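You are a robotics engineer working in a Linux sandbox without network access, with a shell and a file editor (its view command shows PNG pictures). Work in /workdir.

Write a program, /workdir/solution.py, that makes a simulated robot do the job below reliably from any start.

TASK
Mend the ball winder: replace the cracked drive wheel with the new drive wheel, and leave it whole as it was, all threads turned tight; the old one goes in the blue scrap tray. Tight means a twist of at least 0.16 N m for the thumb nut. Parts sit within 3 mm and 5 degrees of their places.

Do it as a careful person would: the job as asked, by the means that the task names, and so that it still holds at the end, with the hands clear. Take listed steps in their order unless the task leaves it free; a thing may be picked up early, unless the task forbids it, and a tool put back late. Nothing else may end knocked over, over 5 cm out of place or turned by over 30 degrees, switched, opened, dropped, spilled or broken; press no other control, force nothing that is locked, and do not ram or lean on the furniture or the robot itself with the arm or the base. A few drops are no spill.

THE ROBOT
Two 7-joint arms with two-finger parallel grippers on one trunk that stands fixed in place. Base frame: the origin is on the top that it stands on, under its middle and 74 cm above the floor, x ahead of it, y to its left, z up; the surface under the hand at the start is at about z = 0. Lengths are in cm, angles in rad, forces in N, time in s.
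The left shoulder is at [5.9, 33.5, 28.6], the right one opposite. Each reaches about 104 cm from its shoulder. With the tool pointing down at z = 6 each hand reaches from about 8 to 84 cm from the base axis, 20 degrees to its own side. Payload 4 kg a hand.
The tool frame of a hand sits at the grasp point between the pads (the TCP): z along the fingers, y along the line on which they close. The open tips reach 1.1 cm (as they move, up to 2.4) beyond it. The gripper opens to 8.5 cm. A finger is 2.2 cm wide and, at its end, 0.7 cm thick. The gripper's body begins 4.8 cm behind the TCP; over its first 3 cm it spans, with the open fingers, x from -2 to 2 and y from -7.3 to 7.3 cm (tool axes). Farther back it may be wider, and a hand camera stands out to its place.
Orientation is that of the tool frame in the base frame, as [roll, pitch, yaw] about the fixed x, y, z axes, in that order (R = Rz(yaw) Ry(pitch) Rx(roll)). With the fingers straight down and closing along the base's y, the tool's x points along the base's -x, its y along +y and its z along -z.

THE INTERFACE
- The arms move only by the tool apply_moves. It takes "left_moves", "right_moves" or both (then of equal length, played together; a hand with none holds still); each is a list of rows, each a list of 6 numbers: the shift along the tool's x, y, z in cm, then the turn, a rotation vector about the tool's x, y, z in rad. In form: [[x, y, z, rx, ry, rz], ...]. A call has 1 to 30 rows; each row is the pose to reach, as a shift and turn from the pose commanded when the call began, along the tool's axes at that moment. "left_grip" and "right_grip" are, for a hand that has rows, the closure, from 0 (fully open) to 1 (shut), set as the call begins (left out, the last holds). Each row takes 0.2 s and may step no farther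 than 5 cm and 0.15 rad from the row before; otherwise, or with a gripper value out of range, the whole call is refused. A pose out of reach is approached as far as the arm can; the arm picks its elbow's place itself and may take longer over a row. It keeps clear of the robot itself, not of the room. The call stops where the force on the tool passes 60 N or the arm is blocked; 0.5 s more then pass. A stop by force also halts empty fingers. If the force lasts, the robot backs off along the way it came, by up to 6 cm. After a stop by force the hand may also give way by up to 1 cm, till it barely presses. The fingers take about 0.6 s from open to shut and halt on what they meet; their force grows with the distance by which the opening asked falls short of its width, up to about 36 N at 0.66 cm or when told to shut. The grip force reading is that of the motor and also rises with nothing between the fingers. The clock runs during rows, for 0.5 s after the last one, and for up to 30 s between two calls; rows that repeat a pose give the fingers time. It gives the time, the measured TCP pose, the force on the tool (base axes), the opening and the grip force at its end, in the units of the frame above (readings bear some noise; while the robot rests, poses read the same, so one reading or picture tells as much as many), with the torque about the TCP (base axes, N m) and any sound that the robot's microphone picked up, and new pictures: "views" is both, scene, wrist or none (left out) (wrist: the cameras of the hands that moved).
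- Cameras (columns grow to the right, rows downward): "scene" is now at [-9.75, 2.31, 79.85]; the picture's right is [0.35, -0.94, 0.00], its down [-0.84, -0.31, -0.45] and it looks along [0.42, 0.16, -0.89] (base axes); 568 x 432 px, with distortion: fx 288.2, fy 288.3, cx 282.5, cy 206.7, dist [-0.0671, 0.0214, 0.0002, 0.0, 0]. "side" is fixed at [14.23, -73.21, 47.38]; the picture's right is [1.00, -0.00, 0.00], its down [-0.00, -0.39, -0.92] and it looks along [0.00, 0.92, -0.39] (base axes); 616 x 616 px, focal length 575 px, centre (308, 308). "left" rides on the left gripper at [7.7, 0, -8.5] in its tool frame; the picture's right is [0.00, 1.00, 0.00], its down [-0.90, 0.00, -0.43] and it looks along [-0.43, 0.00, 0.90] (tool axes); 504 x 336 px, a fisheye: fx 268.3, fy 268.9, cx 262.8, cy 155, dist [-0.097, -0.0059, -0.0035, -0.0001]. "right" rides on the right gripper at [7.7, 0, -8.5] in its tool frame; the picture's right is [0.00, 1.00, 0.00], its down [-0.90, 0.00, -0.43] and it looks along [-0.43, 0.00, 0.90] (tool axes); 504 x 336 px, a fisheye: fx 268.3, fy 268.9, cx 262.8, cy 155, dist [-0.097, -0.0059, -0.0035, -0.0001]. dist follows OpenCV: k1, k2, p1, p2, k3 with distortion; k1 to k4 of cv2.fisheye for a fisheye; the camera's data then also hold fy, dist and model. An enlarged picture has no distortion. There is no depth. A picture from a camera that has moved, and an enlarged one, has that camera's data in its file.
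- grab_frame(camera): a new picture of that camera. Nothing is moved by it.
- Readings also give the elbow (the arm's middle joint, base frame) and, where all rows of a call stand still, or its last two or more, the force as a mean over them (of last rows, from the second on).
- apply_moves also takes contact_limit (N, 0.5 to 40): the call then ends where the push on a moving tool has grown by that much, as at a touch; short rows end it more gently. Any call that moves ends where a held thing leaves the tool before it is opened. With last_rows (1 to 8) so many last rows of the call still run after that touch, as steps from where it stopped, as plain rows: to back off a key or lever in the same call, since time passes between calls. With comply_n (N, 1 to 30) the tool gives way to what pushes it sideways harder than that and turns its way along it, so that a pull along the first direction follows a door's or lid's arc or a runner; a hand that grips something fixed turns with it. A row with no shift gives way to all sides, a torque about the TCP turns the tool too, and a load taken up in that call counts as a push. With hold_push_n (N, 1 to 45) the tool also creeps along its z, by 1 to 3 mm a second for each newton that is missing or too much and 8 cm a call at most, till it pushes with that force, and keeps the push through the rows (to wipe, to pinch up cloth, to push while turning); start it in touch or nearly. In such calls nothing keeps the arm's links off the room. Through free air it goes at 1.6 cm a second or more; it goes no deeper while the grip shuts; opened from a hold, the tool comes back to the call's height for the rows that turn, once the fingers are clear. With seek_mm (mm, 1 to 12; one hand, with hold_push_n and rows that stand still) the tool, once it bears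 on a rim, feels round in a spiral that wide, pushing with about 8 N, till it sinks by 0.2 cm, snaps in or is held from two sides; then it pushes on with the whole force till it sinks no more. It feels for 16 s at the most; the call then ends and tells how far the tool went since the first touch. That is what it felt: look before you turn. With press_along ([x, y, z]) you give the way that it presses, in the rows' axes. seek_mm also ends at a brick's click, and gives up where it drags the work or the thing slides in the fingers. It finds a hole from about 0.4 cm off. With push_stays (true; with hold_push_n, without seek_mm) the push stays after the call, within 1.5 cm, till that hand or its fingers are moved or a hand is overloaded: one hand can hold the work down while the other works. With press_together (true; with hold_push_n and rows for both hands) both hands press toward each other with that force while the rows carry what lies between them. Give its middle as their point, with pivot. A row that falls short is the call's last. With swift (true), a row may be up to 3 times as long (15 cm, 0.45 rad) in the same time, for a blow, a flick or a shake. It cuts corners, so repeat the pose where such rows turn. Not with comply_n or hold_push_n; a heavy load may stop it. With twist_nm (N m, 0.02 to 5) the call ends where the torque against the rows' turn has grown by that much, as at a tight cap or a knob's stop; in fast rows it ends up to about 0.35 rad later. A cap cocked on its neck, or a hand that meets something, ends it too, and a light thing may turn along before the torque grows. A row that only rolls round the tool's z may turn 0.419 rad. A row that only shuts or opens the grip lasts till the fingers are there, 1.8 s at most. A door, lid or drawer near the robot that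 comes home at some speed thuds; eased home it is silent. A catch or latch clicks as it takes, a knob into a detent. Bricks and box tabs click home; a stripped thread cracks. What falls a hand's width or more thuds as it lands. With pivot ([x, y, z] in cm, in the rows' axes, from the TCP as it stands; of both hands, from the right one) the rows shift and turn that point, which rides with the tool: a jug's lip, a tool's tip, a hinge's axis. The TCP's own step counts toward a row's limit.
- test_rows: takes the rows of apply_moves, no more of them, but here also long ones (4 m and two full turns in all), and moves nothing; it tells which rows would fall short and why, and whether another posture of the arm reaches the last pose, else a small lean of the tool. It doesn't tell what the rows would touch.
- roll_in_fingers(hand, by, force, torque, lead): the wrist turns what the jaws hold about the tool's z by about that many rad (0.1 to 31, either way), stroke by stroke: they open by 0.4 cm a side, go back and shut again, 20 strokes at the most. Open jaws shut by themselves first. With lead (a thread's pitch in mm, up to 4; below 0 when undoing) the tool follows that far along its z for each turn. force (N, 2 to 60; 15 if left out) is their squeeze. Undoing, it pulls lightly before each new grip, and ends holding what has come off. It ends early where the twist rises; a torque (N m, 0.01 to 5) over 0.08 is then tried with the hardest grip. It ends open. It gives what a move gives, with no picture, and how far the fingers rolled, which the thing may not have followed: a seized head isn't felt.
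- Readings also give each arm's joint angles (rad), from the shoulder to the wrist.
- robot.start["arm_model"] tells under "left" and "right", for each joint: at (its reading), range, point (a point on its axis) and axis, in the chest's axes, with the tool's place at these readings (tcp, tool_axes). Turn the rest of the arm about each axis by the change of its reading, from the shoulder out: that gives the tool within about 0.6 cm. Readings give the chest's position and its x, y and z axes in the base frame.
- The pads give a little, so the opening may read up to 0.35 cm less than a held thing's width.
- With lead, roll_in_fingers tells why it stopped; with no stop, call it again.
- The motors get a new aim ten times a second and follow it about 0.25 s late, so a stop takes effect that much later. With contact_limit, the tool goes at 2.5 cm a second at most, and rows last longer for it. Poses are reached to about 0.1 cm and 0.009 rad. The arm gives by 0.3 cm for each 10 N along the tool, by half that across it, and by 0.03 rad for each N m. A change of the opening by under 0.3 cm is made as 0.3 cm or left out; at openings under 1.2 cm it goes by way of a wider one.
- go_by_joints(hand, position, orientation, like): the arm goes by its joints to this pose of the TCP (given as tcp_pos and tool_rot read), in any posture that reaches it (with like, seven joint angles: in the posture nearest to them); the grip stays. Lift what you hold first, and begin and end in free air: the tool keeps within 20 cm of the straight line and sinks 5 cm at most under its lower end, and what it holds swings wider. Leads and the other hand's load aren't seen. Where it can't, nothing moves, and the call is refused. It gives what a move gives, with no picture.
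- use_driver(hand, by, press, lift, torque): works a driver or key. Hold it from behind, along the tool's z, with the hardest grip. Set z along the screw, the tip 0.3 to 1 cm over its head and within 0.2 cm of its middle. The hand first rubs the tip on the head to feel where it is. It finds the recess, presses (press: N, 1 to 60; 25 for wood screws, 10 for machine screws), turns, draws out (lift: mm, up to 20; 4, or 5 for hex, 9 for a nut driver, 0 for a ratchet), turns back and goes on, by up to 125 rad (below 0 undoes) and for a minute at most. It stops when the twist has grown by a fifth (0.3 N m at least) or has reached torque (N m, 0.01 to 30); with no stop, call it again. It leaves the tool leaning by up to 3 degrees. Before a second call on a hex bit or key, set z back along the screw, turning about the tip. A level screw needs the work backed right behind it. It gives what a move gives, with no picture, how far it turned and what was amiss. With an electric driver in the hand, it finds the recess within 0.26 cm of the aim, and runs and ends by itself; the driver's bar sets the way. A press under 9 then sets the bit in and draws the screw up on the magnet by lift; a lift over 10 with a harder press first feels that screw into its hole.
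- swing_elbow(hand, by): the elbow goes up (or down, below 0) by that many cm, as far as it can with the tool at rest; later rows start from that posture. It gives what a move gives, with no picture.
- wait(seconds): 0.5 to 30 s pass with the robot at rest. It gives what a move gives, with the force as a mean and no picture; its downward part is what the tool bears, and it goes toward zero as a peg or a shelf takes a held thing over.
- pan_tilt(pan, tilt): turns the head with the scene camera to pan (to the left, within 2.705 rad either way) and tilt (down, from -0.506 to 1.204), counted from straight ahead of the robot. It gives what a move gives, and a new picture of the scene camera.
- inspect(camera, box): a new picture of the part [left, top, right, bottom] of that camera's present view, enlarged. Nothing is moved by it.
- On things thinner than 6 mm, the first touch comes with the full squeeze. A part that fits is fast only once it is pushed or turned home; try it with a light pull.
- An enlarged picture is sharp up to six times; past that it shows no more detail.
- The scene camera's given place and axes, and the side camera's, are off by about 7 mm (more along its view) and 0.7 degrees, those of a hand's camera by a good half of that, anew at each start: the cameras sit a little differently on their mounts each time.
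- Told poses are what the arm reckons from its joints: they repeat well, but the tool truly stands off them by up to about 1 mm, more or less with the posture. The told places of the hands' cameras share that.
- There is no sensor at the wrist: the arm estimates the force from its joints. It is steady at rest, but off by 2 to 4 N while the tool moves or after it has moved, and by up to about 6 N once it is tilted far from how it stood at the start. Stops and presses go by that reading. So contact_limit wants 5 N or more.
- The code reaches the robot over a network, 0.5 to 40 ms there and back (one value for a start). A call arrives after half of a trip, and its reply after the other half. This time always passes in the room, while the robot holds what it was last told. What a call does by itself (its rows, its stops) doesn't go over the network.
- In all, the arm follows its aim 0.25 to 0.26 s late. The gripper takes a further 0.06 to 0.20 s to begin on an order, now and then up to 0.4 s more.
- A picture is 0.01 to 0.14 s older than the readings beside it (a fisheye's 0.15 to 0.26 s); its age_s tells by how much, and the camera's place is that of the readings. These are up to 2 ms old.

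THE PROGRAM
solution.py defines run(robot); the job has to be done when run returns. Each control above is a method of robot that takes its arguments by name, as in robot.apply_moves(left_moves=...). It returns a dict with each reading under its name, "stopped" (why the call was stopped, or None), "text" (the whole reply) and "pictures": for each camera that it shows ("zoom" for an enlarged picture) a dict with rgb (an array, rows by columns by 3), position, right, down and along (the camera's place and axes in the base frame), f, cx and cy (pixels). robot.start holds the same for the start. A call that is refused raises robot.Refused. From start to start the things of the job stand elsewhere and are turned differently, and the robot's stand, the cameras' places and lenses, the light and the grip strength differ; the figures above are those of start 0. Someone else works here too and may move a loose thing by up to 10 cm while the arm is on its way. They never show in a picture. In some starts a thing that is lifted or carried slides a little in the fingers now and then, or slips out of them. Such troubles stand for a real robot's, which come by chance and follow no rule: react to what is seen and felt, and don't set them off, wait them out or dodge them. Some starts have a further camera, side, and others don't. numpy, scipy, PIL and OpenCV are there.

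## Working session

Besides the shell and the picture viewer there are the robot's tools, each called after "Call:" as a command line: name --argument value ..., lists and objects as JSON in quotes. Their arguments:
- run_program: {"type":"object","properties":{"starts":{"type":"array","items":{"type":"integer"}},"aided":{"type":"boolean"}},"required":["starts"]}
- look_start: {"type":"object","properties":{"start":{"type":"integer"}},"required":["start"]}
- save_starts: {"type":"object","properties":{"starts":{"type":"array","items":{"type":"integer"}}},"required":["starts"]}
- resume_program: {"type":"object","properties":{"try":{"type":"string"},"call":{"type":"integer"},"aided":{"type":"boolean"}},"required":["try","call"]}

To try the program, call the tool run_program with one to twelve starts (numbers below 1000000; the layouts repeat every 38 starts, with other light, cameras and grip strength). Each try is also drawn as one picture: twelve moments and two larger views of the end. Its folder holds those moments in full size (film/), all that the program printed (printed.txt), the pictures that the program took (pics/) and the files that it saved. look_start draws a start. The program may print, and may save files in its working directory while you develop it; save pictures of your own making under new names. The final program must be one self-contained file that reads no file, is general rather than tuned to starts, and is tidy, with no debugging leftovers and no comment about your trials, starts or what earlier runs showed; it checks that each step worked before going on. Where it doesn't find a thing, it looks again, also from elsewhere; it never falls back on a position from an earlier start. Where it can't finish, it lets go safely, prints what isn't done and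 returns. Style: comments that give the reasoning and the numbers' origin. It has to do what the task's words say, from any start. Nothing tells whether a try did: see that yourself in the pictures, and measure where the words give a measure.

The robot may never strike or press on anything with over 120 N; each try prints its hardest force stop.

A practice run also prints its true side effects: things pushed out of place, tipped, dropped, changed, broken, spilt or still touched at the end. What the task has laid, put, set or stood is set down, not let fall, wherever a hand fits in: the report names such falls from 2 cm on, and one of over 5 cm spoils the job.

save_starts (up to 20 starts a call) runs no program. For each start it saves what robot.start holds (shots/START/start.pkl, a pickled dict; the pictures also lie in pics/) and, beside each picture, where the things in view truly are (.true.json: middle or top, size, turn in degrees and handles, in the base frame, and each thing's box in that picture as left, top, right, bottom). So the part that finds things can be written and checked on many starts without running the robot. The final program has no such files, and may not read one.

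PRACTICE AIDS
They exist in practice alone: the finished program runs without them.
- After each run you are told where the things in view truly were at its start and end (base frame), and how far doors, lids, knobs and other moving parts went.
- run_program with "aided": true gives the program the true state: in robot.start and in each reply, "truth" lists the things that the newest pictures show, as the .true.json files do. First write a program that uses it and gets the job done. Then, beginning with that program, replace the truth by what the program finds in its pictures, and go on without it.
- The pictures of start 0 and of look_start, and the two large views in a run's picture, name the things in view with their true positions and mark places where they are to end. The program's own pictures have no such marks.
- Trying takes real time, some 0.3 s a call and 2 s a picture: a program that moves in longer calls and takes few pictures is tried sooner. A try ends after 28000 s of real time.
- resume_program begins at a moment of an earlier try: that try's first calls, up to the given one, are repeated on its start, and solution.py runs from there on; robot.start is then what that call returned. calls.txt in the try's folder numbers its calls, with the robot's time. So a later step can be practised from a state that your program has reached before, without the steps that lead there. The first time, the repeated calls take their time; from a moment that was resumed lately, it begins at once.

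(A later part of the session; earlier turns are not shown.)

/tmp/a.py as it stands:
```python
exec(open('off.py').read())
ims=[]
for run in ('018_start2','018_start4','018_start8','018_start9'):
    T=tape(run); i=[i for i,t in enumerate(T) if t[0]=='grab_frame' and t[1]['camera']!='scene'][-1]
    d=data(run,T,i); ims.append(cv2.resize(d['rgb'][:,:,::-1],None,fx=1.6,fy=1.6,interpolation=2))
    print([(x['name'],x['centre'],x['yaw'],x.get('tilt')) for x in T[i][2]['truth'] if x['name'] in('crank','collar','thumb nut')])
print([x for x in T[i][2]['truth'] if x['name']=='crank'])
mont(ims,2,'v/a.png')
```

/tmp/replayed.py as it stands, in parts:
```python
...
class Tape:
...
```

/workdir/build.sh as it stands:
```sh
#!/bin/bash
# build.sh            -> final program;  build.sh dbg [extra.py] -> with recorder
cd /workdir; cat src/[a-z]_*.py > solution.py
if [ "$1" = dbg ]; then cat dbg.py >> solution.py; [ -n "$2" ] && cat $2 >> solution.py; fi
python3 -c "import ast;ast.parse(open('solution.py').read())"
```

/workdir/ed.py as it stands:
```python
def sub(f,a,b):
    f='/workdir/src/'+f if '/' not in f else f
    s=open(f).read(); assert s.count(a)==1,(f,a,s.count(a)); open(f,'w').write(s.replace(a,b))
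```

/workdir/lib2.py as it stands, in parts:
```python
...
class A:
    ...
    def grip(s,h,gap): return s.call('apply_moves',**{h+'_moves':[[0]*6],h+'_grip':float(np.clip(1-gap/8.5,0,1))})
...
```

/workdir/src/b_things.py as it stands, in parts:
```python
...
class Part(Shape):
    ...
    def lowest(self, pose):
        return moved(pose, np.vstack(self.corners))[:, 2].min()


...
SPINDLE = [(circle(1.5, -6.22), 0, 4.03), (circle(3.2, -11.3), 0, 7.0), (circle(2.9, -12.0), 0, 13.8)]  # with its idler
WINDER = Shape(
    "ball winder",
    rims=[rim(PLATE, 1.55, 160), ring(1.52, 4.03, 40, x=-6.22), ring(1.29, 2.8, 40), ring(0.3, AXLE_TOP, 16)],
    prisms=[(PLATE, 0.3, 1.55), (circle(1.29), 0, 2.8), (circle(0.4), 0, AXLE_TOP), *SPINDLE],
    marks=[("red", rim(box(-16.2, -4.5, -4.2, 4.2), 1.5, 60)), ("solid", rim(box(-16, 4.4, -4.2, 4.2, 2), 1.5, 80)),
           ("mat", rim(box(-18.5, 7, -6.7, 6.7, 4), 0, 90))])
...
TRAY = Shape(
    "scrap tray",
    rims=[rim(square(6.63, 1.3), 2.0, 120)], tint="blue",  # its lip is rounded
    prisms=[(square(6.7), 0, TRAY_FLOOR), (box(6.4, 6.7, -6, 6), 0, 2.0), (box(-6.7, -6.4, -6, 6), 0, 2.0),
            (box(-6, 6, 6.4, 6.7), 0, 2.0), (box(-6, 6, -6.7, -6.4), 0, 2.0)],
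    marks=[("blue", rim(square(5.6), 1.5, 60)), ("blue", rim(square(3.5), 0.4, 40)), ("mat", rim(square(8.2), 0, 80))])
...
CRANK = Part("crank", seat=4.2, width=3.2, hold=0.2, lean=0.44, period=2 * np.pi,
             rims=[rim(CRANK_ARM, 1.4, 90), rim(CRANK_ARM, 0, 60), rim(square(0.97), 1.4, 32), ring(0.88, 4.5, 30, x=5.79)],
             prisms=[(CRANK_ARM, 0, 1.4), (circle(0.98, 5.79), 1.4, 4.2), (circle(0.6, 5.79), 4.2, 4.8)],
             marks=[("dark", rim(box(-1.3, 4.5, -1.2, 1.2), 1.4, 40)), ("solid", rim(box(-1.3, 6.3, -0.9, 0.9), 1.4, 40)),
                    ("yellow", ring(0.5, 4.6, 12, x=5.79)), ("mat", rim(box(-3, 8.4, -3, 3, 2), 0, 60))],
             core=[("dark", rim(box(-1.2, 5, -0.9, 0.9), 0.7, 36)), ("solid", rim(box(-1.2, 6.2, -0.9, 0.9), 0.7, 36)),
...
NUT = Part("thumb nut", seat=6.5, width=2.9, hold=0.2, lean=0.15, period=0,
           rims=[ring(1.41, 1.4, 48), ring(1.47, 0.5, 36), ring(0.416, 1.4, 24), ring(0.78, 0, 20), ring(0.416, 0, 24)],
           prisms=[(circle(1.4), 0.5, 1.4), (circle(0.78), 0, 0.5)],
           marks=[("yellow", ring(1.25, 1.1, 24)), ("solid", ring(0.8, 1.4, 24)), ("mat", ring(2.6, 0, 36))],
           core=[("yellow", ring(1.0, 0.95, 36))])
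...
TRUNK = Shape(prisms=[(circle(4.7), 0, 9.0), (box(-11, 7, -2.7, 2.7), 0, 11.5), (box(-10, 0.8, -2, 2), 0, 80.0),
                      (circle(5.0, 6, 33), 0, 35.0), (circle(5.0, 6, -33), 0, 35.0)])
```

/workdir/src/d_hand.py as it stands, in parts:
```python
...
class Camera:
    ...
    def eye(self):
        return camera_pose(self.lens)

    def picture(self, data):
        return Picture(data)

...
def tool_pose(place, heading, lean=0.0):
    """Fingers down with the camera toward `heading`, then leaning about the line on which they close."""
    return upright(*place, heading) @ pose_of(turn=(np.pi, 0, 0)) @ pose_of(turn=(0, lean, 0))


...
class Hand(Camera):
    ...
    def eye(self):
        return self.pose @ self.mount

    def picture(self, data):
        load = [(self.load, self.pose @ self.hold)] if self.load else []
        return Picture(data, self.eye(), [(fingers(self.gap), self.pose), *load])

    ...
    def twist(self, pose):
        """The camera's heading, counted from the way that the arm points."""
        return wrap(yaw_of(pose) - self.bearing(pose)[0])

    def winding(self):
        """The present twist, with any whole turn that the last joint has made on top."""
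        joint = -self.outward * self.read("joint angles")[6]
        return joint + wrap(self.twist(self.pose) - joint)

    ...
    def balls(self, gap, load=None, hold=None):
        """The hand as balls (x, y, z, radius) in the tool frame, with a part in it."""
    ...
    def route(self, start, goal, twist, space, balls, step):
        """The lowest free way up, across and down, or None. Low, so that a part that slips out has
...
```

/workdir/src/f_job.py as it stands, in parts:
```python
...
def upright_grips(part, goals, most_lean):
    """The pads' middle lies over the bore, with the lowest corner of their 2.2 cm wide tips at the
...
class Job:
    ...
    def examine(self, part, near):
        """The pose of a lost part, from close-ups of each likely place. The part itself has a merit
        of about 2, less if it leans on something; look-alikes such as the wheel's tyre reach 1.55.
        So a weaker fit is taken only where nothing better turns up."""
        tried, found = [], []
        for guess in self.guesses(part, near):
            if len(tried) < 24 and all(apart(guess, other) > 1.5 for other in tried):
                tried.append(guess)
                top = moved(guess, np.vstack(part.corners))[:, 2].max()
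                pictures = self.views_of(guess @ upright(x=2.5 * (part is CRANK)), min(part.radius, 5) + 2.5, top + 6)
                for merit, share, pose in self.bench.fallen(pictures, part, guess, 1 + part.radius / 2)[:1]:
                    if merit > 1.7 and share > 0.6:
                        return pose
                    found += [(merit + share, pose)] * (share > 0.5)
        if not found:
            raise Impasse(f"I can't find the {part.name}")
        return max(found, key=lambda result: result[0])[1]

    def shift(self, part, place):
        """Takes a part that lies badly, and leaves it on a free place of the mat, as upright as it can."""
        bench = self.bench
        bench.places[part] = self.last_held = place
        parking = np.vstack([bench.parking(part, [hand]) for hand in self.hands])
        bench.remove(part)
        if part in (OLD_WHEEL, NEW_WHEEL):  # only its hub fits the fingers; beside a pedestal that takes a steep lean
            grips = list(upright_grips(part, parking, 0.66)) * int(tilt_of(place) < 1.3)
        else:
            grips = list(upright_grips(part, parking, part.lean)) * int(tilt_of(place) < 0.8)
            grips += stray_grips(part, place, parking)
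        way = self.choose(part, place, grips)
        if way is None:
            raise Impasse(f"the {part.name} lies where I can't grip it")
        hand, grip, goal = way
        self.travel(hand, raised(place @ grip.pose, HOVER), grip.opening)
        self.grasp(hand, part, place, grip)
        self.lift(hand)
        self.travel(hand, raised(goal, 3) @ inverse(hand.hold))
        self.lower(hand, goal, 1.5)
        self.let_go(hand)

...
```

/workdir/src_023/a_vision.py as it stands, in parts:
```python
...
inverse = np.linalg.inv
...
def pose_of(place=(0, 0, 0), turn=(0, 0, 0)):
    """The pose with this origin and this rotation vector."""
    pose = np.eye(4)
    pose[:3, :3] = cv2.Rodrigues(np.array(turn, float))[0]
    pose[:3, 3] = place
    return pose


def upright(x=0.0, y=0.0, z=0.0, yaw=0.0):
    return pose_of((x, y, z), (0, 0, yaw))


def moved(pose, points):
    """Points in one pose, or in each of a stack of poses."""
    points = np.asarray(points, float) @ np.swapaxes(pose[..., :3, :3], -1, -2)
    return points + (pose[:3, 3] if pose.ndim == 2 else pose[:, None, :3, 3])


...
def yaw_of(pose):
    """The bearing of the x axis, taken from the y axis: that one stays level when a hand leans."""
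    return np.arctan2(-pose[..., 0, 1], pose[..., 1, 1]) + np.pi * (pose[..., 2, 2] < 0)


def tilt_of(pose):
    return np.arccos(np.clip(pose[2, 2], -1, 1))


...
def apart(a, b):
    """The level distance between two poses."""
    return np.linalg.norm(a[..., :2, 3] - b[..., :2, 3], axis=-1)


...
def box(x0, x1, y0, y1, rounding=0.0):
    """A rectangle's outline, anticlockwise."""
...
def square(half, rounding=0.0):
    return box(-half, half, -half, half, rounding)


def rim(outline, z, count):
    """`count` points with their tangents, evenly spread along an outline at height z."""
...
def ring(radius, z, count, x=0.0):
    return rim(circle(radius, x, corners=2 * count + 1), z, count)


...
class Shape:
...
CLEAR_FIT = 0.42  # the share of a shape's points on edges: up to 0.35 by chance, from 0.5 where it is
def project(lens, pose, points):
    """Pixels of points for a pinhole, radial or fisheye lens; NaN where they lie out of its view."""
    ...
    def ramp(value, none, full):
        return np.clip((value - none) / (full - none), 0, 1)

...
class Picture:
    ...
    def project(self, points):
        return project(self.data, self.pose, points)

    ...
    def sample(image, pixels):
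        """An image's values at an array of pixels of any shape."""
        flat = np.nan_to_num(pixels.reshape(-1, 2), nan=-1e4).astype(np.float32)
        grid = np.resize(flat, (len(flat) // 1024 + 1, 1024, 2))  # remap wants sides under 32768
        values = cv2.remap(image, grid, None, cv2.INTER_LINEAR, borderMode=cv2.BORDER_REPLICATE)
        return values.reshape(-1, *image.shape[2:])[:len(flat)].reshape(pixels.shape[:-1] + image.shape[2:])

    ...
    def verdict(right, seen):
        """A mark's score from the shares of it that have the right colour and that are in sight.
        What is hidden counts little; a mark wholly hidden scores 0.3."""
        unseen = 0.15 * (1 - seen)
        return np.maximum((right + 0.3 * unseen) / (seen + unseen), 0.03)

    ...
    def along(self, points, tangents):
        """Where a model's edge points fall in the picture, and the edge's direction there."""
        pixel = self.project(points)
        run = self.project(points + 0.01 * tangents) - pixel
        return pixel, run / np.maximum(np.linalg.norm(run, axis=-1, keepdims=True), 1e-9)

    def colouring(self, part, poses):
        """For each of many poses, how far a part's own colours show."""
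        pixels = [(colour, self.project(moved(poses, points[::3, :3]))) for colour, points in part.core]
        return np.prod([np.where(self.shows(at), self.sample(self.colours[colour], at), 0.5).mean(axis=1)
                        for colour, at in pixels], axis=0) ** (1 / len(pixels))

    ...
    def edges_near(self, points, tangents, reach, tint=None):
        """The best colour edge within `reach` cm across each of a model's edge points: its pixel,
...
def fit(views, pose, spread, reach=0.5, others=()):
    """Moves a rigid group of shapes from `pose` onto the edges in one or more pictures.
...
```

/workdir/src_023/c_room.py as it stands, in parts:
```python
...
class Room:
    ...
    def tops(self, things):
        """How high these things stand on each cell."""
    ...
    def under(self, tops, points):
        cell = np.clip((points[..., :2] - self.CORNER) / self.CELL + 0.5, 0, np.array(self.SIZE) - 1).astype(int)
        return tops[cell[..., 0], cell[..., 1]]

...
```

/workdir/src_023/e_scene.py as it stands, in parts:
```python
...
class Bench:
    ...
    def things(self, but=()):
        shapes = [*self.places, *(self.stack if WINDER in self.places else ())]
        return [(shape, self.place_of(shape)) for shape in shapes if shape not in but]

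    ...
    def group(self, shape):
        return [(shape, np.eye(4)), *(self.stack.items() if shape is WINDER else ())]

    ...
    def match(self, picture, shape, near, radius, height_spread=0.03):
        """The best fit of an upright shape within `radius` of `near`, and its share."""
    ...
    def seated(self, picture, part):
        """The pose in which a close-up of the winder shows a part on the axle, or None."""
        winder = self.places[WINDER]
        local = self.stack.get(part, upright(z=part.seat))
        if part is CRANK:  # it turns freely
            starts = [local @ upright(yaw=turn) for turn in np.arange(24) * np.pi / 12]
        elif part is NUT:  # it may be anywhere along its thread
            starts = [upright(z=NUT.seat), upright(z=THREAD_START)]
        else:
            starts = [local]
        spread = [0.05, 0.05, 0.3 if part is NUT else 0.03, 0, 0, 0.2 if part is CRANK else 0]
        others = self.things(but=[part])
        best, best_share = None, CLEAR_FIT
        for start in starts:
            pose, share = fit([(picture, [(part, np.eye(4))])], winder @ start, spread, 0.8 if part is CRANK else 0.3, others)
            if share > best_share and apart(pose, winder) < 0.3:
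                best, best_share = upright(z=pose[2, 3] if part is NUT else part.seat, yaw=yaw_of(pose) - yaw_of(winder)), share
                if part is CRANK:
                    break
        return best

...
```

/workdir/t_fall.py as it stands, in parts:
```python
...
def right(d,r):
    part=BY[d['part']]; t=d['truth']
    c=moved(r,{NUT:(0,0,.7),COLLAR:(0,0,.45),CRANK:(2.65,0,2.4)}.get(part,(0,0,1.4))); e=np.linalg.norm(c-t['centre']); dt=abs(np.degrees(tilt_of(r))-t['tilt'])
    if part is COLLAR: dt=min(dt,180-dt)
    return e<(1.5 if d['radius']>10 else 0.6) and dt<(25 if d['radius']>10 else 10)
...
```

```bash
cd /workdir; cat src/a_vision.py
```

```text
"""Mends the ball winder: takes the thumb nut, the collar, the crank and the cracked drive wheel off
the axle, lays that wheel in the scrap tray, and builds the stack up again on the new wheel.

Things are found by their colours and then measured by fitting a model of their edges to close-ups
from a hand's camera. Each step is checked by sight or by touch; a part that has slipped out of the
fingers or been moved is looked for, set upright if need be, and its step is taken again.
"""

from contextlib import suppress

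import cv2
import numpy as np
from scipy.spatial.transform import Rotation


# -------------------------------------------------------------------------------------------------
# Poses: 4 x 4 matrices, lengths in cm
# -------------------------------------------------------------------------------------------------

inverse = np.linalg.inv


def wrap(angle, period=2 * np.pi):
    return (angle + period / 2) % period - period / 2


def pose_of(place=(0, 0, 0), turn=(0, 0, 0)):
    """The pose with this origin and this rotation vector."""
    pose = np.eye(4)
    pose[:3, :3] = cv2.Rodrigues(np.array(turn, float))[0]
    pose[:3, 3] = place
    return pose


def upright(x=0.0, y=0.0, z=0.0, yaw=0.0):
    return pose_of((x, y, z), (0, 0, yaw))


def moved(pose, points):
    """Points in one pose, or in each of a stack of poses."""
    points = np.asarray(points, float) @ np.swapaxes(pose[..., :3, :3], -1, -2)
    return points + (pose[:3, 3] if pose.ndim == 2 else pose[:, None, :3, 3])


def raised(pose, height):
    return upright(z=height) @ pose


def yaw_of(pose):
    """The bearing of the x axis, taken from the y axis: that one stays level when a hand leans."""
    return np.arctan2(-pose[..., 0, 1], pose[..., 1, 1]) + np.pi * (pose[..., 2, 2] < 0)


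def tilt_of(pose):
    return np.arccos(np.clip(pose[2, 2], -1, 1))


def turn_of(pose):
    return Rotation.from_matrix(pose[:3, :3]).as_rotvec()


def apart(a, b):
    """The level distance between two poses."""
    return np.linalg.norm(a[..., :2, 3] - b[..., :2, 3], axis=-1)


# -------------------------------------------------------------------------------------------------
# Shapes: the edges and colours that a camera can see, and the convex prisms that fill them
# -------------------------------------------------------------------------------------------------

def circle(radius, x=0.0, y=0.0, corners=24):
    angle = np.arange(corners) * 2 * np.pi / corners
    return np.c_[x + radius * np.cos(angle), y + radius * np.sin(angle)]


def box(x0, x1, y0, y1, rounding=0.0):
    """A rectangle's outline, anticlockwise."""
    if not rounding:
        return np.array([[x1, y1], [x0, y1], [x0, y0], [x1, y0]], float)
    middles = box(x0 + rounding, x1 - rounding, y0 + rounding, y1 - rounding)
    arcs = [np.linspace(i, i + 1, 7) * np.pi / 2 for i in range(4)]
    return np.vstack([middle + rounding * np.c_[np.cos(arc), np.sin(arc)] for middle, arc in zip(middles, arcs)])


def square(half, rounding=0.0):
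    return box(-half, half, -half, half, rounding)


def rim(outline, z, count):
    """`count` points with their tangents, evenly spread along an outline at height z."""
    side = np.roll(outline, -1, axis=0) - outline
    length = np.linalg.norm(side, axis=1)
    end = np.cumsum(length)
    at = (np.arange(count) + 0.5) * end[-1] / count
    i = np.searchsorted(end, at)
    tangent = side[i] / length[i, None]
    point = outline[i] + tangent * (at - end[i] + length[i])[:, None]
    return np.c_[point, np.full(count, z), tangent, np.zeros(count)]


def ring(radius, z, count, x=0.0):
    return rim(circle(radius, x, corners=2 * count + 1), z, count)


def line(start, end, count):
    run = np.subtract(end, start)
    share = (np.arange(count)[:, None] + 0.5) / count
    return np.c_[start + share * run, np.tile(run / np.linalg.norm(run), (count, 1))]


class Shape:
    def __init__(self, name="", rims=(), prisms=(), marks=(), tint=None):
        self.name = name
        self.tint = tint      # for a shape with soft edges: the colour that ends at them
        self.edges = np.vstack([np.zeros((0, 6)), *rims])
        self.prisms = prisms  # each (outline, foot, top)
        self.marks = marks    # each (colour, level rim on which that colour shows)
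        self.corners = []     # of each prism
        self.faces = []       # of each prism: the outward normals and their distances
        for outline, foot, top in prisms:
            self.corners.append(np.vstack([np.c_[outline, np.full(len(outline), z)] for z in (foot, top)]))
            side = np.roll(outline, -1, axis=0) - outline
            normal = np.c_[side[:, 1], -side[:, 0]] / np.linalg.norm(side, axis=1)[:, None]
            self.faces.append((np.r_[np.c_[normal, np.zeros(len(normal))], [[0, 0, 1], [0, 0, -1]]],
                               np.r_[(normal * outline).sum(axis=1), top, -foot]))

    def hides(self, pose, points, eye):
        """Which points this shape covers as seen from `eye`. A ray has to run 1.2 mm through a
        prism, so that the shape's own edges, which rays only graze, stay visible."""
        back = inverse(pose)
        start = moved(back, points)
        ray = moved(back, eye) - start
        hidden = np.zeros(len(start), bool)
        for normal, distance in self.faces:
            rate = ray @ normal.T
            rate[np.abs(rate) < 1e-9] = 1e-9
            meets = (distance - start @ normal.T) / rate
            enters = np.where(rate < 0, meets, 0).max(axis=1)
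            leaves = np.where(rate > 0, meets, 1).min(axis=1)
            hidden |= (leaves - enters) * np.linalg.norm(ray, axis=1) > 0.12
        return hidden


# -------------------------------------------------------------------------------------------------
# Pictures: finding a shape by its colours, then fitting it to the edges
# -------------------------------------------------------------------------------------------------

FAINT_EDGE = 1.0  # Lab units per pixel: about three times the cameras' grain
CLEAR_FIT = 0.42  # the share of a shape's points on edges: up to 0.35 by chance, from 0.5 where it is


def project(lens, pose, points):
    """Pixels of points for a pinhole, radial or fisheye lens; NaN where they lie out of its view."""
    local = (np.asarray(points, float) - pose[:3, 3]) @ pose[:3, :3]
    x, y, z = local[..., 0], local[..., 1], local[..., 2]
    off = np.hypot(x, y) + 1e-12
    angle = np.arctan2(off, z)
    k = lens.get("dist")
    if lens.get("model") == "fisheye":
        radius = angle * (1 + angle ** 2 * (k[0] + angle ** 2 * (k[1] + angle ** 2 * (k[2] + angle ** 2 * k[3]))))
        radius = np.where(angle < 1.05, radius, np.nan)  # the image circle ends near 60 degrees
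    else:
        radius = np.where(angle < 1.2, np.tan(angle), np.nan)
        if k is not None:
            radius = radius * (1 + radius ** 2 * (k[0] + radius ** 2 * (k[1] + radius ** 2 * k[4])))
    return np.stack([lens["f"] * x / off * radius + lens["cx"] - 0.5,
                     lens.get("fy", lens["f"]) * y / off * radius + lens["cy"] - 0.5], axis=-1)


def colours_of(rgb):
    """How far each pixel is of each colour, from 0 to 1. The logarithms of red and of blue over
    green hardly change with the light. They are: mat (-0.3, -0.05), red base (0.8, -0.1), old
    wheel and brass (0.15, -0.6), tray (-0.5, 0.5); glare takes each part of the way to (0, 0)."""
    smooth = cv2.GaussianBlur(rgb.astype(np.float32), (0, 0), 0.7) + 8  # the offset keeps black neutral
    red, blue = np.log(smooth[..., 0] / smooth[..., 1]), np.log(smooth[..., 2] / smooth[..., 1])

    def ramp(value, none, full):
        return np.clip((value - none) / (full - none), 0, 1)

    mat = ramp(red, -0.08, -0.16) * ramp(np.abs(blue + 0.04), 0.22, 0.14)
    light = smooth[..., 1] / (np.median(smooth[..., 1][mat > 0.5]) if (mat > 0.5).any() else 160)
    dark = ramp(light, 0.75, 0.4)
    mat = mat * ramp(light, 0.25, 0.35)
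    yellow, tray = ramp(blue, -0.18, -0.35), ramp(blue, 0.25, 0.4)
    return {"mat": mat, "solid": 1 - mat, "dark": dark, "yellow": yellow, "blue": tray, "mat or tray": np.maximum(mat, tray),
            "red": ramp(red, 0.05, 0.25) * (1 - yellow),
            "grey": ramp(np.abs(red), 0.2, 0.1) * (1 - yellow),
            "white": ramp(np.abs(red), 0.2, 0.1) * (1 - yellow) * ramp(light, 0.5, 0.8)}


def camera_pose(data):
    pose = pose_of(data["position"])
    pose[:3, :3] = Rotation.from_matrix(np.array([data["right"], data["down"], data["along"]], float).T).as_matrix()
    return pose


class Picture:
    def __init__(self, data, pose=None, blinds=()):
        self.data = data
        self.pose = camera_pose(data) if pose is None else pose
        self.blinds = list(blinds)  # (shape, pose) of what stood before the lens, such as fingers
        self.colours = colours_of(data["rgb"])
        lab = cv2.cvtColor(data["rgb"].astype(np.float32) / 255, cv2.COLOR_RGB2Lab)
        self.lab = cv2.GaussianBlur(lab, (0, 0), 0.8)
        down, right = np.gradient(self.lab, axis=(0, 1))
        tensor = cv2.GaussianBlur(np.dstack([(down ** 2 - right ** 2).sum(axis=2), -2 * (down * right).sum(axis=2),
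                                             (down ** 2 + right ** 2).sum(axis=2)]), (0, 0), 1.0)
        self.grain = tensor[..., :2] / (tensor[..., 2:] + (2 * FAINT_EDGE) ** 2)  # the edges' direction, doubled

    def project(self, points):
        return project(self.data, self.pose, points)

    def shows(self, pixels):
        height, width = self.lab.shape[:2]
        u, v = pixels[..., 0], pixels[..., 1]
        return (u >= 2) & (v >= 2) & (u <= width - 3) & (v <= height - 3)

    def sees(self, points, others=()):
        seen = self.shows(self.project(points))
        for shape, pose in [*self.blinds, *others]:
            seen[seen] = ~shape.hides(pose, points[seen], self.pose[:3, 3])
        return seen

    @staticmethod
    def sample(image, pixels):
        """An image's values at an array of pixels of any shape."""
        flat = np.nan_to_num(pixels.reshape(-1, 2), nan=-1e4).astype(np.float32)
        grid = np.resize(flat, (len(flat) // 1024 + 1, 1024, 2))  # remap wants sides under 32768
        values = cv2.remap(image, grid, None, cv2.INTER_LINEAR, borderMode=cv2.BORDER_REPLICATE)
        return values.reshape(-1, *image.shape[2:])[:len(flat)].reshape(pixels.shape[:-1] + image.shape[2:])

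    @staticmethod
    def verdict(right, seen):
        """A mark's score from the shares of it that have the right colour and that are in sight.
        What is hidden counts little; a mark wholly hidden scores 0.3."""
        unseen = 0.15 * (1 - seen)
        return np.maximum((right + 0.3 * unseen) / (seen + unseen), 0.03)

    def spot(self, marks, near, radius, yaws, count=3):
        """The upright poses within `radius` of `near` at which the marks' colours show best, each
        with a score up to 1. Each mark is matched in a top view rectified at its own height; the
        score is their geometric mean, so that every one of them has to show."""
        size = max(np.linalg.norm(points[:, :2], axis=1).max() for _, points in marks)
        cell = 0.5 if size > 4 else 0.2
        half, span = int(size / cell) + 1, int((radius + size) / cell) + 1
        grid = np.moveaxis(np.mgrid[-span:span + 1, -span:span + 1], 0, -1) * cell
        score = np.ones((len(yaws), *grid.shape[:2]), np.float32)
        for colour, points in marks:
            plane = np.dstack([grid + near[:2, 3], np.full(grid.shape[:2], near[2, 3] + points[0, 2])])
            seen = self.sees(plane.reshape(-1, 3)).reshape(grid.shape[:2])
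            view = np.dstack([seen * self.sample(self.colours[colour], self.project(plane)), seen]).astype(np.float32)
            for layer, yaw in zip(score, yaws):
                stencil = np.zeros((2 * half + 1, 2 * half + 1))
                cells = np.round(moved(upright(yaw=yaw), points[:, :3])[:, :2] / cell).astype(int) + half
                np.add.at(stencil, tuple(cells.T), 1 / len(points))
                shown = cv2.filter2D(view, -1, stencil)
                layer *= self.verdict(shown[..., 0], shown[..., 1]) ** (1 / len(marks))
        score[:, np.linalg.norm(grid, axis=2) > radius] = 0
        found = []
        for _ in range(count):
            k, i, j = np.unravel_index(score.argmax(), score.shape)
            found.append((float(score[k, i, j]), upright(*(grid[i, j] + near[:2, 3]), near[2, 3], yaws[k])))
            score[:, np.linalg.norm(grid - grid[i, j], axis=2) < size / 3] = 0
        return found

    def colour_score(self, marks, pose):
        """The score that `spot` gives, for one pose."""
        shares = []
        for colour, points in marks:
            points = moved(pose, points[:, :3])
            seen = self.sees(points)
            shares.append(self.verdict(np.mean(seen * self.sample(self.colours[colour], self.project(points))), seen.mean()))
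        return np.prod(shares) ** (1 / len(marks))

    def along(self, points, tangents):
        """Where a model's edge points fall in the picture, and the edge's direction there."""
        pixel = self.project(points)
        run = self.project(points + 0.01 * tangents) - pixel
        return pixel, run / np.maximum(np.linalg.norm(run, axis=-1, keepdims=True), 1e-9)

    def colouring(self, part, poses):
        """For each of many poses, how far a part's own colours show."""
        pixels = [(colour, self.project(moved(poses, points[::3, :3]))) for colour, points in part.core]
        return np.prod([np.where(self.shows(at), self.sample(self.colours[colour], at), 0.5).mean(axis=1)
                        for colour, at in pixels], axis=0) ** (1 / len(pixels))

    def likeness(self, part, poses):
        """The same with its edges. One that runs across counts against it, so that clutter cancels."""
        pixel, run = self.along(moved(poses, part.edges[::3, :3]), part.edges[::3, 3:] @ np.swapaxes(poses[:, :3, :3], 1, 2))
        doubled = np.dstack([run[..., 0] ** 2 - run[..., 1] ** 2, 2 * run[..., 0] * run[..., 1]])
        agreement = np.where(self.shows(pixel), (self.sample(self.grain, pixel) * doubled).sum(axis=2), 0)
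        around = self.project(moved(poses, [(0, 0, 0.7)]) + ring(part.radius + 1.3, 0, 12)[:, :3])
        apart = 1 - self.sample(self.colours[part.core[0][0]], around).mean(axis=1)  # its colour ends with it
        return agreement.mean(axis=1) + 0.4 * self.colouring(part, poses) + 0.4 * apart

    def edge_score(self, shape, pose, shifts):
        """For each shift of a shape, how much of it lies on edges of the right direction."""
        points = moved(pose, shape.edges[:, :3])
        normal = self.along(points, shape.edges[:, 3:] @ pose[:3, :3].T)[1] * [-1, 1]
        slopes = np.dstack(np.gradient(cv2.GaussianBlur(self.lab[..., 0], (0, 0), 1.5)))  # down, then right
        slope = np.abs((self.sample(slopes, self.project(points + shifts[:, None])) * normal).sum(axis=2))
        return np.nan_to_num(slope / (slope + FAINT_EDGE)).mean(axis=1)

    def edges_near(self, points, tangents, reach, tint=None):
        """The best colour edge within `reach` cm across each of a model's edge points: its pixel,
        its normal in cm per pixel, and a trust from 0 to 1."""
        pixel, run = self.along(points, tangents)
        normal = run[:, ::-1] * [1, -1]
        scale = self.data["f"] / np.linalg.norm(points - self.pose[:3, 3], axis=1, keepdims=True)
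        half = max(3, int(np.ceil(reach * np.median(scale))))
        step = np.arange(-half - 2, half + 3)
        track = pixel[:, None] + step[:, None] * normal[:, None]
        image = np.dstack([10 * self.colours[tint]] * 2) if tint else self.lab
        profile = np.mean([self.sample(image, track + aside * run[:, None]) for aside in (-1.5, 0, 1.5)], axis=0)
        slope = np.linalg.norm(profile[:, 2:] - profile[:, :-2], axis=2) / 2
        before, here, after, step = slope[:, :-2], slope[:, 1:-1], slope[:, 2:], step[2:-2]
        trust = np.where((here >= before) & (here > after), here ** 2 / (here ** 2 + FAINT_EDGE ** 2), 0)
        best = np.arange(len(points)), np.argmax(trust * np.exp(-(step / half) ** 2), axis=1)
        a, b, c = before[best], here[best], after[best]
        offset = step[best[1]] + np.clip(0.5 * (a - c) / np.minimum(a - 2 * b + c, -1e-6), -0.5, 0.5)
        return pixel + offset[:, None] * normal, normal / scale, trust[best]


def fit(views, pose, spread, reach=0.5, others=()):
    """Moves a rigid group of shapes from `pose` onto the edges in one or more pictures.

    views: each (picture, [(shape, its pose in the group)]). spread: how far off the pose may be,
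    along and about its own axes. Gives the pose, and the share of the visible edge points that
    lie on a clear edge: within 0.5 mm, or 4 mm if it is soft. The search narrows from `reach` on."""
    spread, tint = np.maximum(spread, 1e-5), views[0][1][0][0].tint
    play = 0.4 if tint else 0.05
    change, share = np.zeros(6), 0.0

    def at(change):
        return pose @ pose_of(change[:3], change[3:])

    def misses(change):
        return np.concatenate([((picture.project(moved(at(change), points)) - pixel) * normal).sum(axis=1)
                               for picture, points, pixel, normal, _ in matches])

    for width in np.geomspace(reach, 1.6 * play, 5):
        now, matches = at(change), []
        for picture, group in views:
            points = np.vstack([moved(local, shape.edges[:, :3]) for shape, local in group])
            tangents = np.vstack([shape.edges[:, 3:] @ (now @ local)[:3, :3].T for shape, local in group])
            seen = picture.sees(moved(now, points), [*((shape, now @ local) for shape, local in group), *others])
            if seen.sum() < 12:
                return pose, 0.0
            matches.append((picture, points[seen], *picture.edges_near(moved(now, points[seen]), tangents[seen], width, tint)))
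        trust = np.concatenate([match[-1] for match in matches])
        for _ in range(3):
            miss = misses(change)
            rate = np.array([misses(change + 1e-4 * axis) - miss for axis in np.eye(6)]).T / 1e-4
            if not np.isfinite(rate).all():
                return pose, 0.0
            weight = trust ** 2 / (1 + (3 * miss / width) ** 2) / 0.07 ** 2  # Cauchy; 0.7 mm a point
            change = change - np.linalg.solve((rate.T * weight) @ rate + np.diag(spread ** -2.0),
                                              (rate.T * weight) @ miss + change * spread ** -2.0)
        share = np.mean(trust * (np.abs(misses(change)) < play))
    return at(change), float(share)


def sweep(pictures, part, poses, count):
    """Of many poses in which a part may lie, those that suit all the pictures best. Each of them is
    then shaken about and the best variant kept, less and less widely, which also finds a tilt."""
    def merit(poses):
        return np.mean([picture.likeness(part, poses) for picture in pictures], axis=0)

    def rated(poses, rating):
        return np.concatenate([[], *(rating(poses[i:i + 5000]) for i in range(0, len(poses), 5000))])

    poses = poses[rated(poses, lambda some: np.min([picture.colouring(part, some) for picture in pictures], axis=0)) > 0.2]
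    score, chance, found = rated(poses, merit), np.random.default_rng(0), []
    while len(found) < count and (score > 0).any():
        pose = poses[score.argmax()]
        close = np.linalg.norm(poses[:, :3, 3] - pose[:3, 3], axis=1) < max(part.radius / 2, 2)
        score[close] -= np.where(poses[close, :3, 2] @ pose[:3, 2] > 0.7, 1, 0.08)  # other turns stay in the running
        for width in np.geomspace(1, 0.15, 8):
            variants = np.tile(np.eye(4), (200, 1, 1))
            variants[1:, :3, 3] = chance.normal(0, width * (0.1 + part.radius / 15), (199, 3))
            variants[1:, :3, :3] = Rotation.from_rotvec(chance.normal(0, width * 0.12, (199, 3))).as_matrix()
            pose = (pose @ variants)[merit(pose @ variants).argmax()]
        found.append(pose)
    return found
```

```bash
cd /workdir; awk 'length>120 {print FILENAME":"FNR": "$0}' src/*.py
```

```text
src/a_vision.py:185:     return {"mat": mat, "solid": 1 - mat, "dark": dark, "yellow": yellow, "blue": tray, "mat or tray": np.maximum(mat, tray),
src/a_vision.py:272:             shares.append(self.verdict(np.mean(seen * self.sample(self.colours[colour], self.project(points))), seen.mean()))
src/a_vision.py:289:         pixel, run = self.along(moved(poses, part.edges[::3, :3]), part.edges[::3, 3:] @ np.swapaxes(poses[:, :3, :3], 1, 2))
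src/a_vision.py:349:             matches.append((picture, points[seen], *picture.edges_near(moved(now, points[seen]), tangents[seen], width, tint)))
src/a_vision.py:372:     poses = poses[rated(poses, lambda some: np.min([picture.colouring(part, some) for picture in pictures], axis=0)) > 0.2]
src/b_things.py:33: UPRIGHTS = Shape(prisms=[*SPINDLE, (box(-18.5, -14, -5.5, 0), 0, 9.5)])  # what a hand at the axle may hit; last: yarn guide
src/b_things.py:60:              rims=[rim(CRANK_ARM, 1.4, 90), rim(CRANK_ARM, 0, 60), rim(square(0.97), 1.4, 32), ring(0.88, 4.5, 30, x=5.79)],
src/b_things.py:62:              marks=[("dark", rim(box(-1.3, 4.5, -1.2, 1.2), 1.4, 40)), ("solid", rim(box(-1.3, 6.3, -0.9, 0.9), 1.4, 40)),
src/c_room.py:80:         height = np.maximum(cv2.dilate(self.height, np.ones((5, 5), np.uint8)), self.tops([(TRUNK, np.eye(4)), *things]))
src/d_hand.py:92:     prisms = [(box(-half, half, *sorted((side * a, side * b))), -8, end) for a, b, half, end in blocks for side in (1, -1)]
src/d_hand.py:250:         return np.array([tool_pose(start[:3, 3] + share * run + 4 * share * (1 - share) * aside, yaw_of(start) + share * turn)
src/e_scene.py:67:             yaws = yaw_of(near) + np.arange(0, {WINDER: 2 * np.pi, CRANK: 2 * np.pi, TRAY: np.pi / 2}.get(shape, 0.1), 0.13)
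src/e_scene.py:74:         fits = [fit([(picture, self.group(shape))], start, [1, 1, height_spread, 0, 0, 0.15], 1.6 if shape.tint else 0.8, others)
src/e_scene.py:103:             pose, share = max((pose, share), self.match(picture, shape, pose, 2.0, height_spread), key=lambda result: result[1])
src/e_scene.py:125:             pose, share = fit([(picture, [(part, np.eye(4))])], winder @ start, spread, 0.8 if part is CRANK else 0.3, others)
src/e_scene.py:127:                 best, best_share = upright(z=pose[2, 3] if part is NUT else part.seat, yaw=yaw_of(pose) - yaw_of(winder)), share
src/e_scene.py:162:             spread = [0.3, 0.3, 0.3, 0.1, 0.1, 0.1] if flat is None else [0.3, 0.3, 0.05, 0.04 * on_edge, 0.04 * on_edge, 0.1]
src/e_scene.py:165:             seen, share = fit([(picture, [(part, inverse(level) @ start)]) for picture in pictures], level, spread, 0.2, others)
src/e_scene.py:169:             merit -= np.mean(self.room.under(tops, body) > body[:, 2] - 0.3) + max(-0.15 - part.lowest(pose), 0)  # inside a thing
src/e_scene.py:181:         passing = np.min([self.room.under(tall, axle + share * (cells - axle)) for share in np.arange(1, 9) / 8], axis=0)
src/f_job.py:48:         options = [(across, i * np.pi / 12, way) for i in range(24) for way in [(0.73, 1.5, 0)] * int(tilt > 2.4) + moves]
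src/f_job.py:197:             carry = hand.route(start, over_end, hand.twist(start), space, hand.balls(grip.width, part, inverse(grip.pose)), 4)
src/f_job.py:255:             cost += 0.03 * apart(goals, hand.held) + 0.1 * np.abs(hand.twist(goals @ inverse(hand.hold)) - hand.winding())
```

```bash
cd /workdir; python - <<'E'
from ed import sub
sub('a_vision.py','''    return {"mat": mat, "solid": 1 - mat, "dark": dark, "yellow": yellow, "blue": tray, "mat or tray": np.maximum(mat, tray),
            "red": ramp(red, 0.05, 0.25) * (1 - yellow),
''','''    return {"mat": mat, "solid": 1 - mat, "dark": dark, "yellow": yellow, "blue": tray,
            "mat or tray": np.maximum(mat, tray),
            "red": ramp(red, 0.05, 0.25) * (1 - yellow),
''')
sub('a_vision.py','''            shares.append(self.verdict(np.mean(seen * self.sample(self.colours[colour], self.project(points))), seen.mean()))
''','''            right = seen * self.sample(self.colours[colour], self.project(points))
            shares.append(self.verdict(right.mean(), seen.mean()))
''')
sub('a_vision.py','''        pixel, run = self.along(moved(poses, part.edges[::3, :3]), part.edges[::3, 3:] @ np.swapaxes(poses[:, :3, :3], 1, 2))
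''','''        edges = part.edges[::3]
        pixel, run = self.along(moved(poses, edges[:, :3]), edges[:, 3:] @ np.swapaxes(poses[:, :3, :3], 1, 2))
''')
sub('a_vision.py','apart = 1 - self.sample','alone = 1 - self.sample'); sub('a_vision.py','+ 0.4 * apart','+ 0.4 * alone')
sub('a_vision.py','''            matches.append((picture, points[seen], *picture.edges_near(moved(now, points[seen]), tangents[seen], width, tint)))
''','''            edges = picture.edges_near(moved(now, points[seen]), tangents[seen], width, tint)
            matches.append((picture, points[seen], *edges))
''')
sub('a_vision.py','''    def rated(poses, rating):''','''    def colouring(poses):
        return np.min([picture.colouring(part, poses) for picture in pictures], axis=0)

    def rated(poses, rating):''')
sub('a_vision.py','''lambda some: np.min([picture.colouring(part, some) for picture in pictures], axis=0)) > 0.2]''','''colouring) > 0.2]''')
sub('b_things.py','''UPRIGHTS = Shape(prisms=[*SPINDLE, (box(-18.5, -14, -5.5, 0), 0, 9.5)])  # what a hand at the axle may hit; last: yarn guide
''','''YARN_GUIDE = (box(-18.5, -14, -5.5, 0), 0, 9.5)
UPRIGHTS = Shape(prisms=[*SPINDLE, YARN_GUIDE])  # what a hand at the axle may hit
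''')
sub('b_things.py','''rim(square(0.97), 1.4, 32), ring(0.88''','''rim(square(0.97), 1.4, 32),
                   ring(0.88''')
sub('b_things.py','''1.4, 40)), ("solid", rim(box(-1.3, 6.3, -0.9, 0.9), 1.4, 40)),''','''1.4, 40)),
                    ("solid", rim(box(-1.3, 6.3, -0.9, 0.9), 1.4, 40)),''')
sub('c_room.py','''        height = np.maximum(cv2.dilate(self.height, np.ones((5, 5), np.uint8)), self.tops([(TRUNK, np.eye(4)), *things]))
''','''        carved = cv2.dilate(self.height, np.ones((5, 5), np.uint8))
        height = np.maximum(carved, self.tops([(TRUNK, np.eye(4)), *things]))
''')
sub('d_hand.py','''-8, end) for a, b, half, end in blocks for side in (1, -1)]''','''-8, end)
              for a, b, half, end in blocks for side in (1, -1)]''')
sub('d_hand.py','''        return np.array([tool_pose(start[:3, 3] + share * run + 4 * share * (1 - share) * aside, yaw_of(start) + share * turn)
''','''        place, heading = start[:3, 3], yaw_of(start)
        return np.array([tool_pose(place + share * run + 4 * share * (1 - share) * aside, heading + share * turn)
''')
sub('e_scene.py','''            yaws = yaw_of(near) + np.arange(0, {WINDER: 2 * np.pi, CRANK: 2 * np.pi, TRAY: np.pi / 2}.get(shape, 0.1), 0.13)
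''','''            period = {WINDER: 2 * np.pi, CRANK: 2 * np.pi, TRAY: np.pi / 2}.get(shape, 0.1)  # the rest look round
            yaws = yaw_of(near) + np.arange(0, period, 0.13)
''')
sub('e_scene.py','''        fits = [fit([(picture, self.group(shape))], start, [1, 1, height_spread, 0, 0, 0.15], 1.6 if shape.tint else 0.8, others)
                for start in starts]
''','''        spread, reach = [1, 1, height_spread, 0, 0, 0.15], 1.6 if shape.tint else 0.8
        fits = [fit([(picture, self.group(shape))], start, spread, reach, others) for start in starts]
''')
sub('e_scene.py','''            pose, share = max((pose, share), self.match(picture, shape, pose, 2.0, height_spread), key=lambda result: result[1])
''','''            again = self.match(picture, shape, pose, 2.0, height_spread)
            pose, share = again if again[1] > share else (pose, share)
''')
sub('e_scene.py','''        others = self.things(but=[part])
        best, best_share = None, CLEAR_FIT
''','''        reach, others = 0.8 if part is CRANK else 0.3, self.things(but=[part])
        best, best_share = None, CLEAR_FIT
''')
sub('e_scene.py','spread, 0.8 if part is CRANK else 0.3, others)','spread, reach, others)')
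sub('e_scene.py','''                best, best_share = upright(z=pose[2, 3] if part is NUT else part.seat, yaw=yaw_of(pose) - yaw_of(winder)), share
''','''                best = upright(z=pose[2, 3] if part is NUT else part.seat, yaw=yaw_of(pose) - yaw_of(winder))
                best_share = share
''')
sub('e_scene.py','''            spread = [0.3, 0.3, 0.3, 0.1, 0.1, 0.1] if flat is None else [0.3, 0.3, 0.05, 0.04 * on_edge, 0.04 * on_edge, 0.1]
            start = start if flat is None else flat
            level = pose_of(start[:3, 3])
            seen, share = fit([(picture, [(part, inverse(level) @ start)]) for picture in pictures], level, spread, 0.2, others)
''','''            start, heave, rock = (start, 0.3, 0.1) if flat is None else (flat, 0.05, 0.04 * on_edge)
            level = pose_of(start[:3, 3])
            views = [(picture, [(part, inverse(level) @ start)]) for picture in pictures]
            seen, share = fit(views, level, [0.3, 0.3, heave, rock, rock, 0.1], 0.2, others)
''')
sub('e_scene.py','''            merit -= np.mean(self.room.under(tops, body) > body[:, 2] - 0.3) + max(-0.15 - part.lowest(pose), 0)  # inside a thing
''','''            merit -= np.mean(self.room.under(tops, body) > body[:, 2] - 0.3)  # it can't lie inside a thing
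            merit -= max(-0.15 - part.lowest(pose), 0)  # nor inside the table
''')
sub('e_scene.py','''        passing = np.min([self.room.under(tall, axle + share * (cells - axle)) for share in np.arange(1, 9) / 8], axis=0)
''','''        passing = np.min([self.room.under(tall, axle + i / 8 * (cells - axle)) for i in range(1, 9)], axis=0)
''')
sub('f_job.py','''        options = [(across, i * np.pi / 12, way) for i in range(24) for way in [(0.73, 1.5, 0)] * int(tilt > 2.4) + moves]
''','''        ways = [(0.73, 1.5, 0), *moves] if tilt > 2.4 else moves
        options = [(across, i * np.pi / 12, way) for i in range(24) for way in ways]
''')
sub('f_job.py','''            carry = hand.route(start, over_end, hand.twist(start), space, hand.balls(grip.width, part, inverse(grip.pose)), 4)
''','''            laden = hand.balls(grip.width, part, inverse(grip.pose))
            carry = hand.route(start, over_end, hand.twist(start), space, laden, 4)
''')
sub('f_job.py','''            cost += 0.03 * apart(goals, hand.held) + 0.1 * np.abs(hand.twist(goals @ inverse(hand.hold)) - hand.winding())
''','''            cost += 0.03 * apart(goals, hand.held)
            cost += 0.1 * np.abs(hand.twist(goals @ inverse(hand.hold)) - hand.winding())
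''')
sub('f_job.py','''            grips = list(upright_grips(part, parking, 0.66)) * int(tilt_of(place) < 1.3)
        else:
            grips = list(upright_grips(part, parking, part.lean)) * int(tilt_of(place) < 0.8)
''','''            grips = list(upright_grips(part, parking, 0.66)) if tilt_of(place) < 1.3 else []
        else:
            grips = list(upright_grips(part, parking, part.lean)) if tilt_of(place) < 0.8 else []
''')
sub('f_job.py','''                    found += [(merit + share, pose)] * (share > 0.5)
''','''                    if share > 0.5:
                        found.append((merit + share, pose))
''')
E
awk 'length>120 {print FILENAME":"FNR": "$0}' src/*.py
cat > /tmp/x4.py <<'E'
_ga=Tape.__getattr__
def ga(s,name):
    f=_ga(s,name)
    def call(**k):
        if s.n+1<len(s.old):
            o=s.old[s.n+1][1]
            if set(o)!=set(k) or any((isinstance(v,str) and v!=o[a]) or (not isinstance(v,str) and (np.shape(v)!=np.shape(o[a]) or np.abs(np.subtract(v,o[a])).max()>0.02)) for a,v in k.items()): print('DIFF',s.n+1,name)
        return f(**k)
    return call
Tape.__getattr__=ga
E
for s in 163 167 194 209; do echo 024_start$s; done | xargs -P2 -I{} sh -c 'python replay.py {} 99999 /tmp/x4.py | grep "^DIFF\|^calls\|mended\|ended\|EXC" | tail -5'
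```

```text
The ball winder is mended.
calls 416 sim 546.8 real 23
The ball winder is mended.
calls 461 sim 603.3 real 38
The ball winder is mended.
calls 405 sim 537.9 real 21
The ball winder is mended.
calls 379 sim 527.7 real 17
```

```bash
cd /workdir; ./build.sh; grep -c "" solution.py; grep -n "pickle\|truth\|open(" solution.py; cp solution.py final_v1.py
```

```text
1735
```

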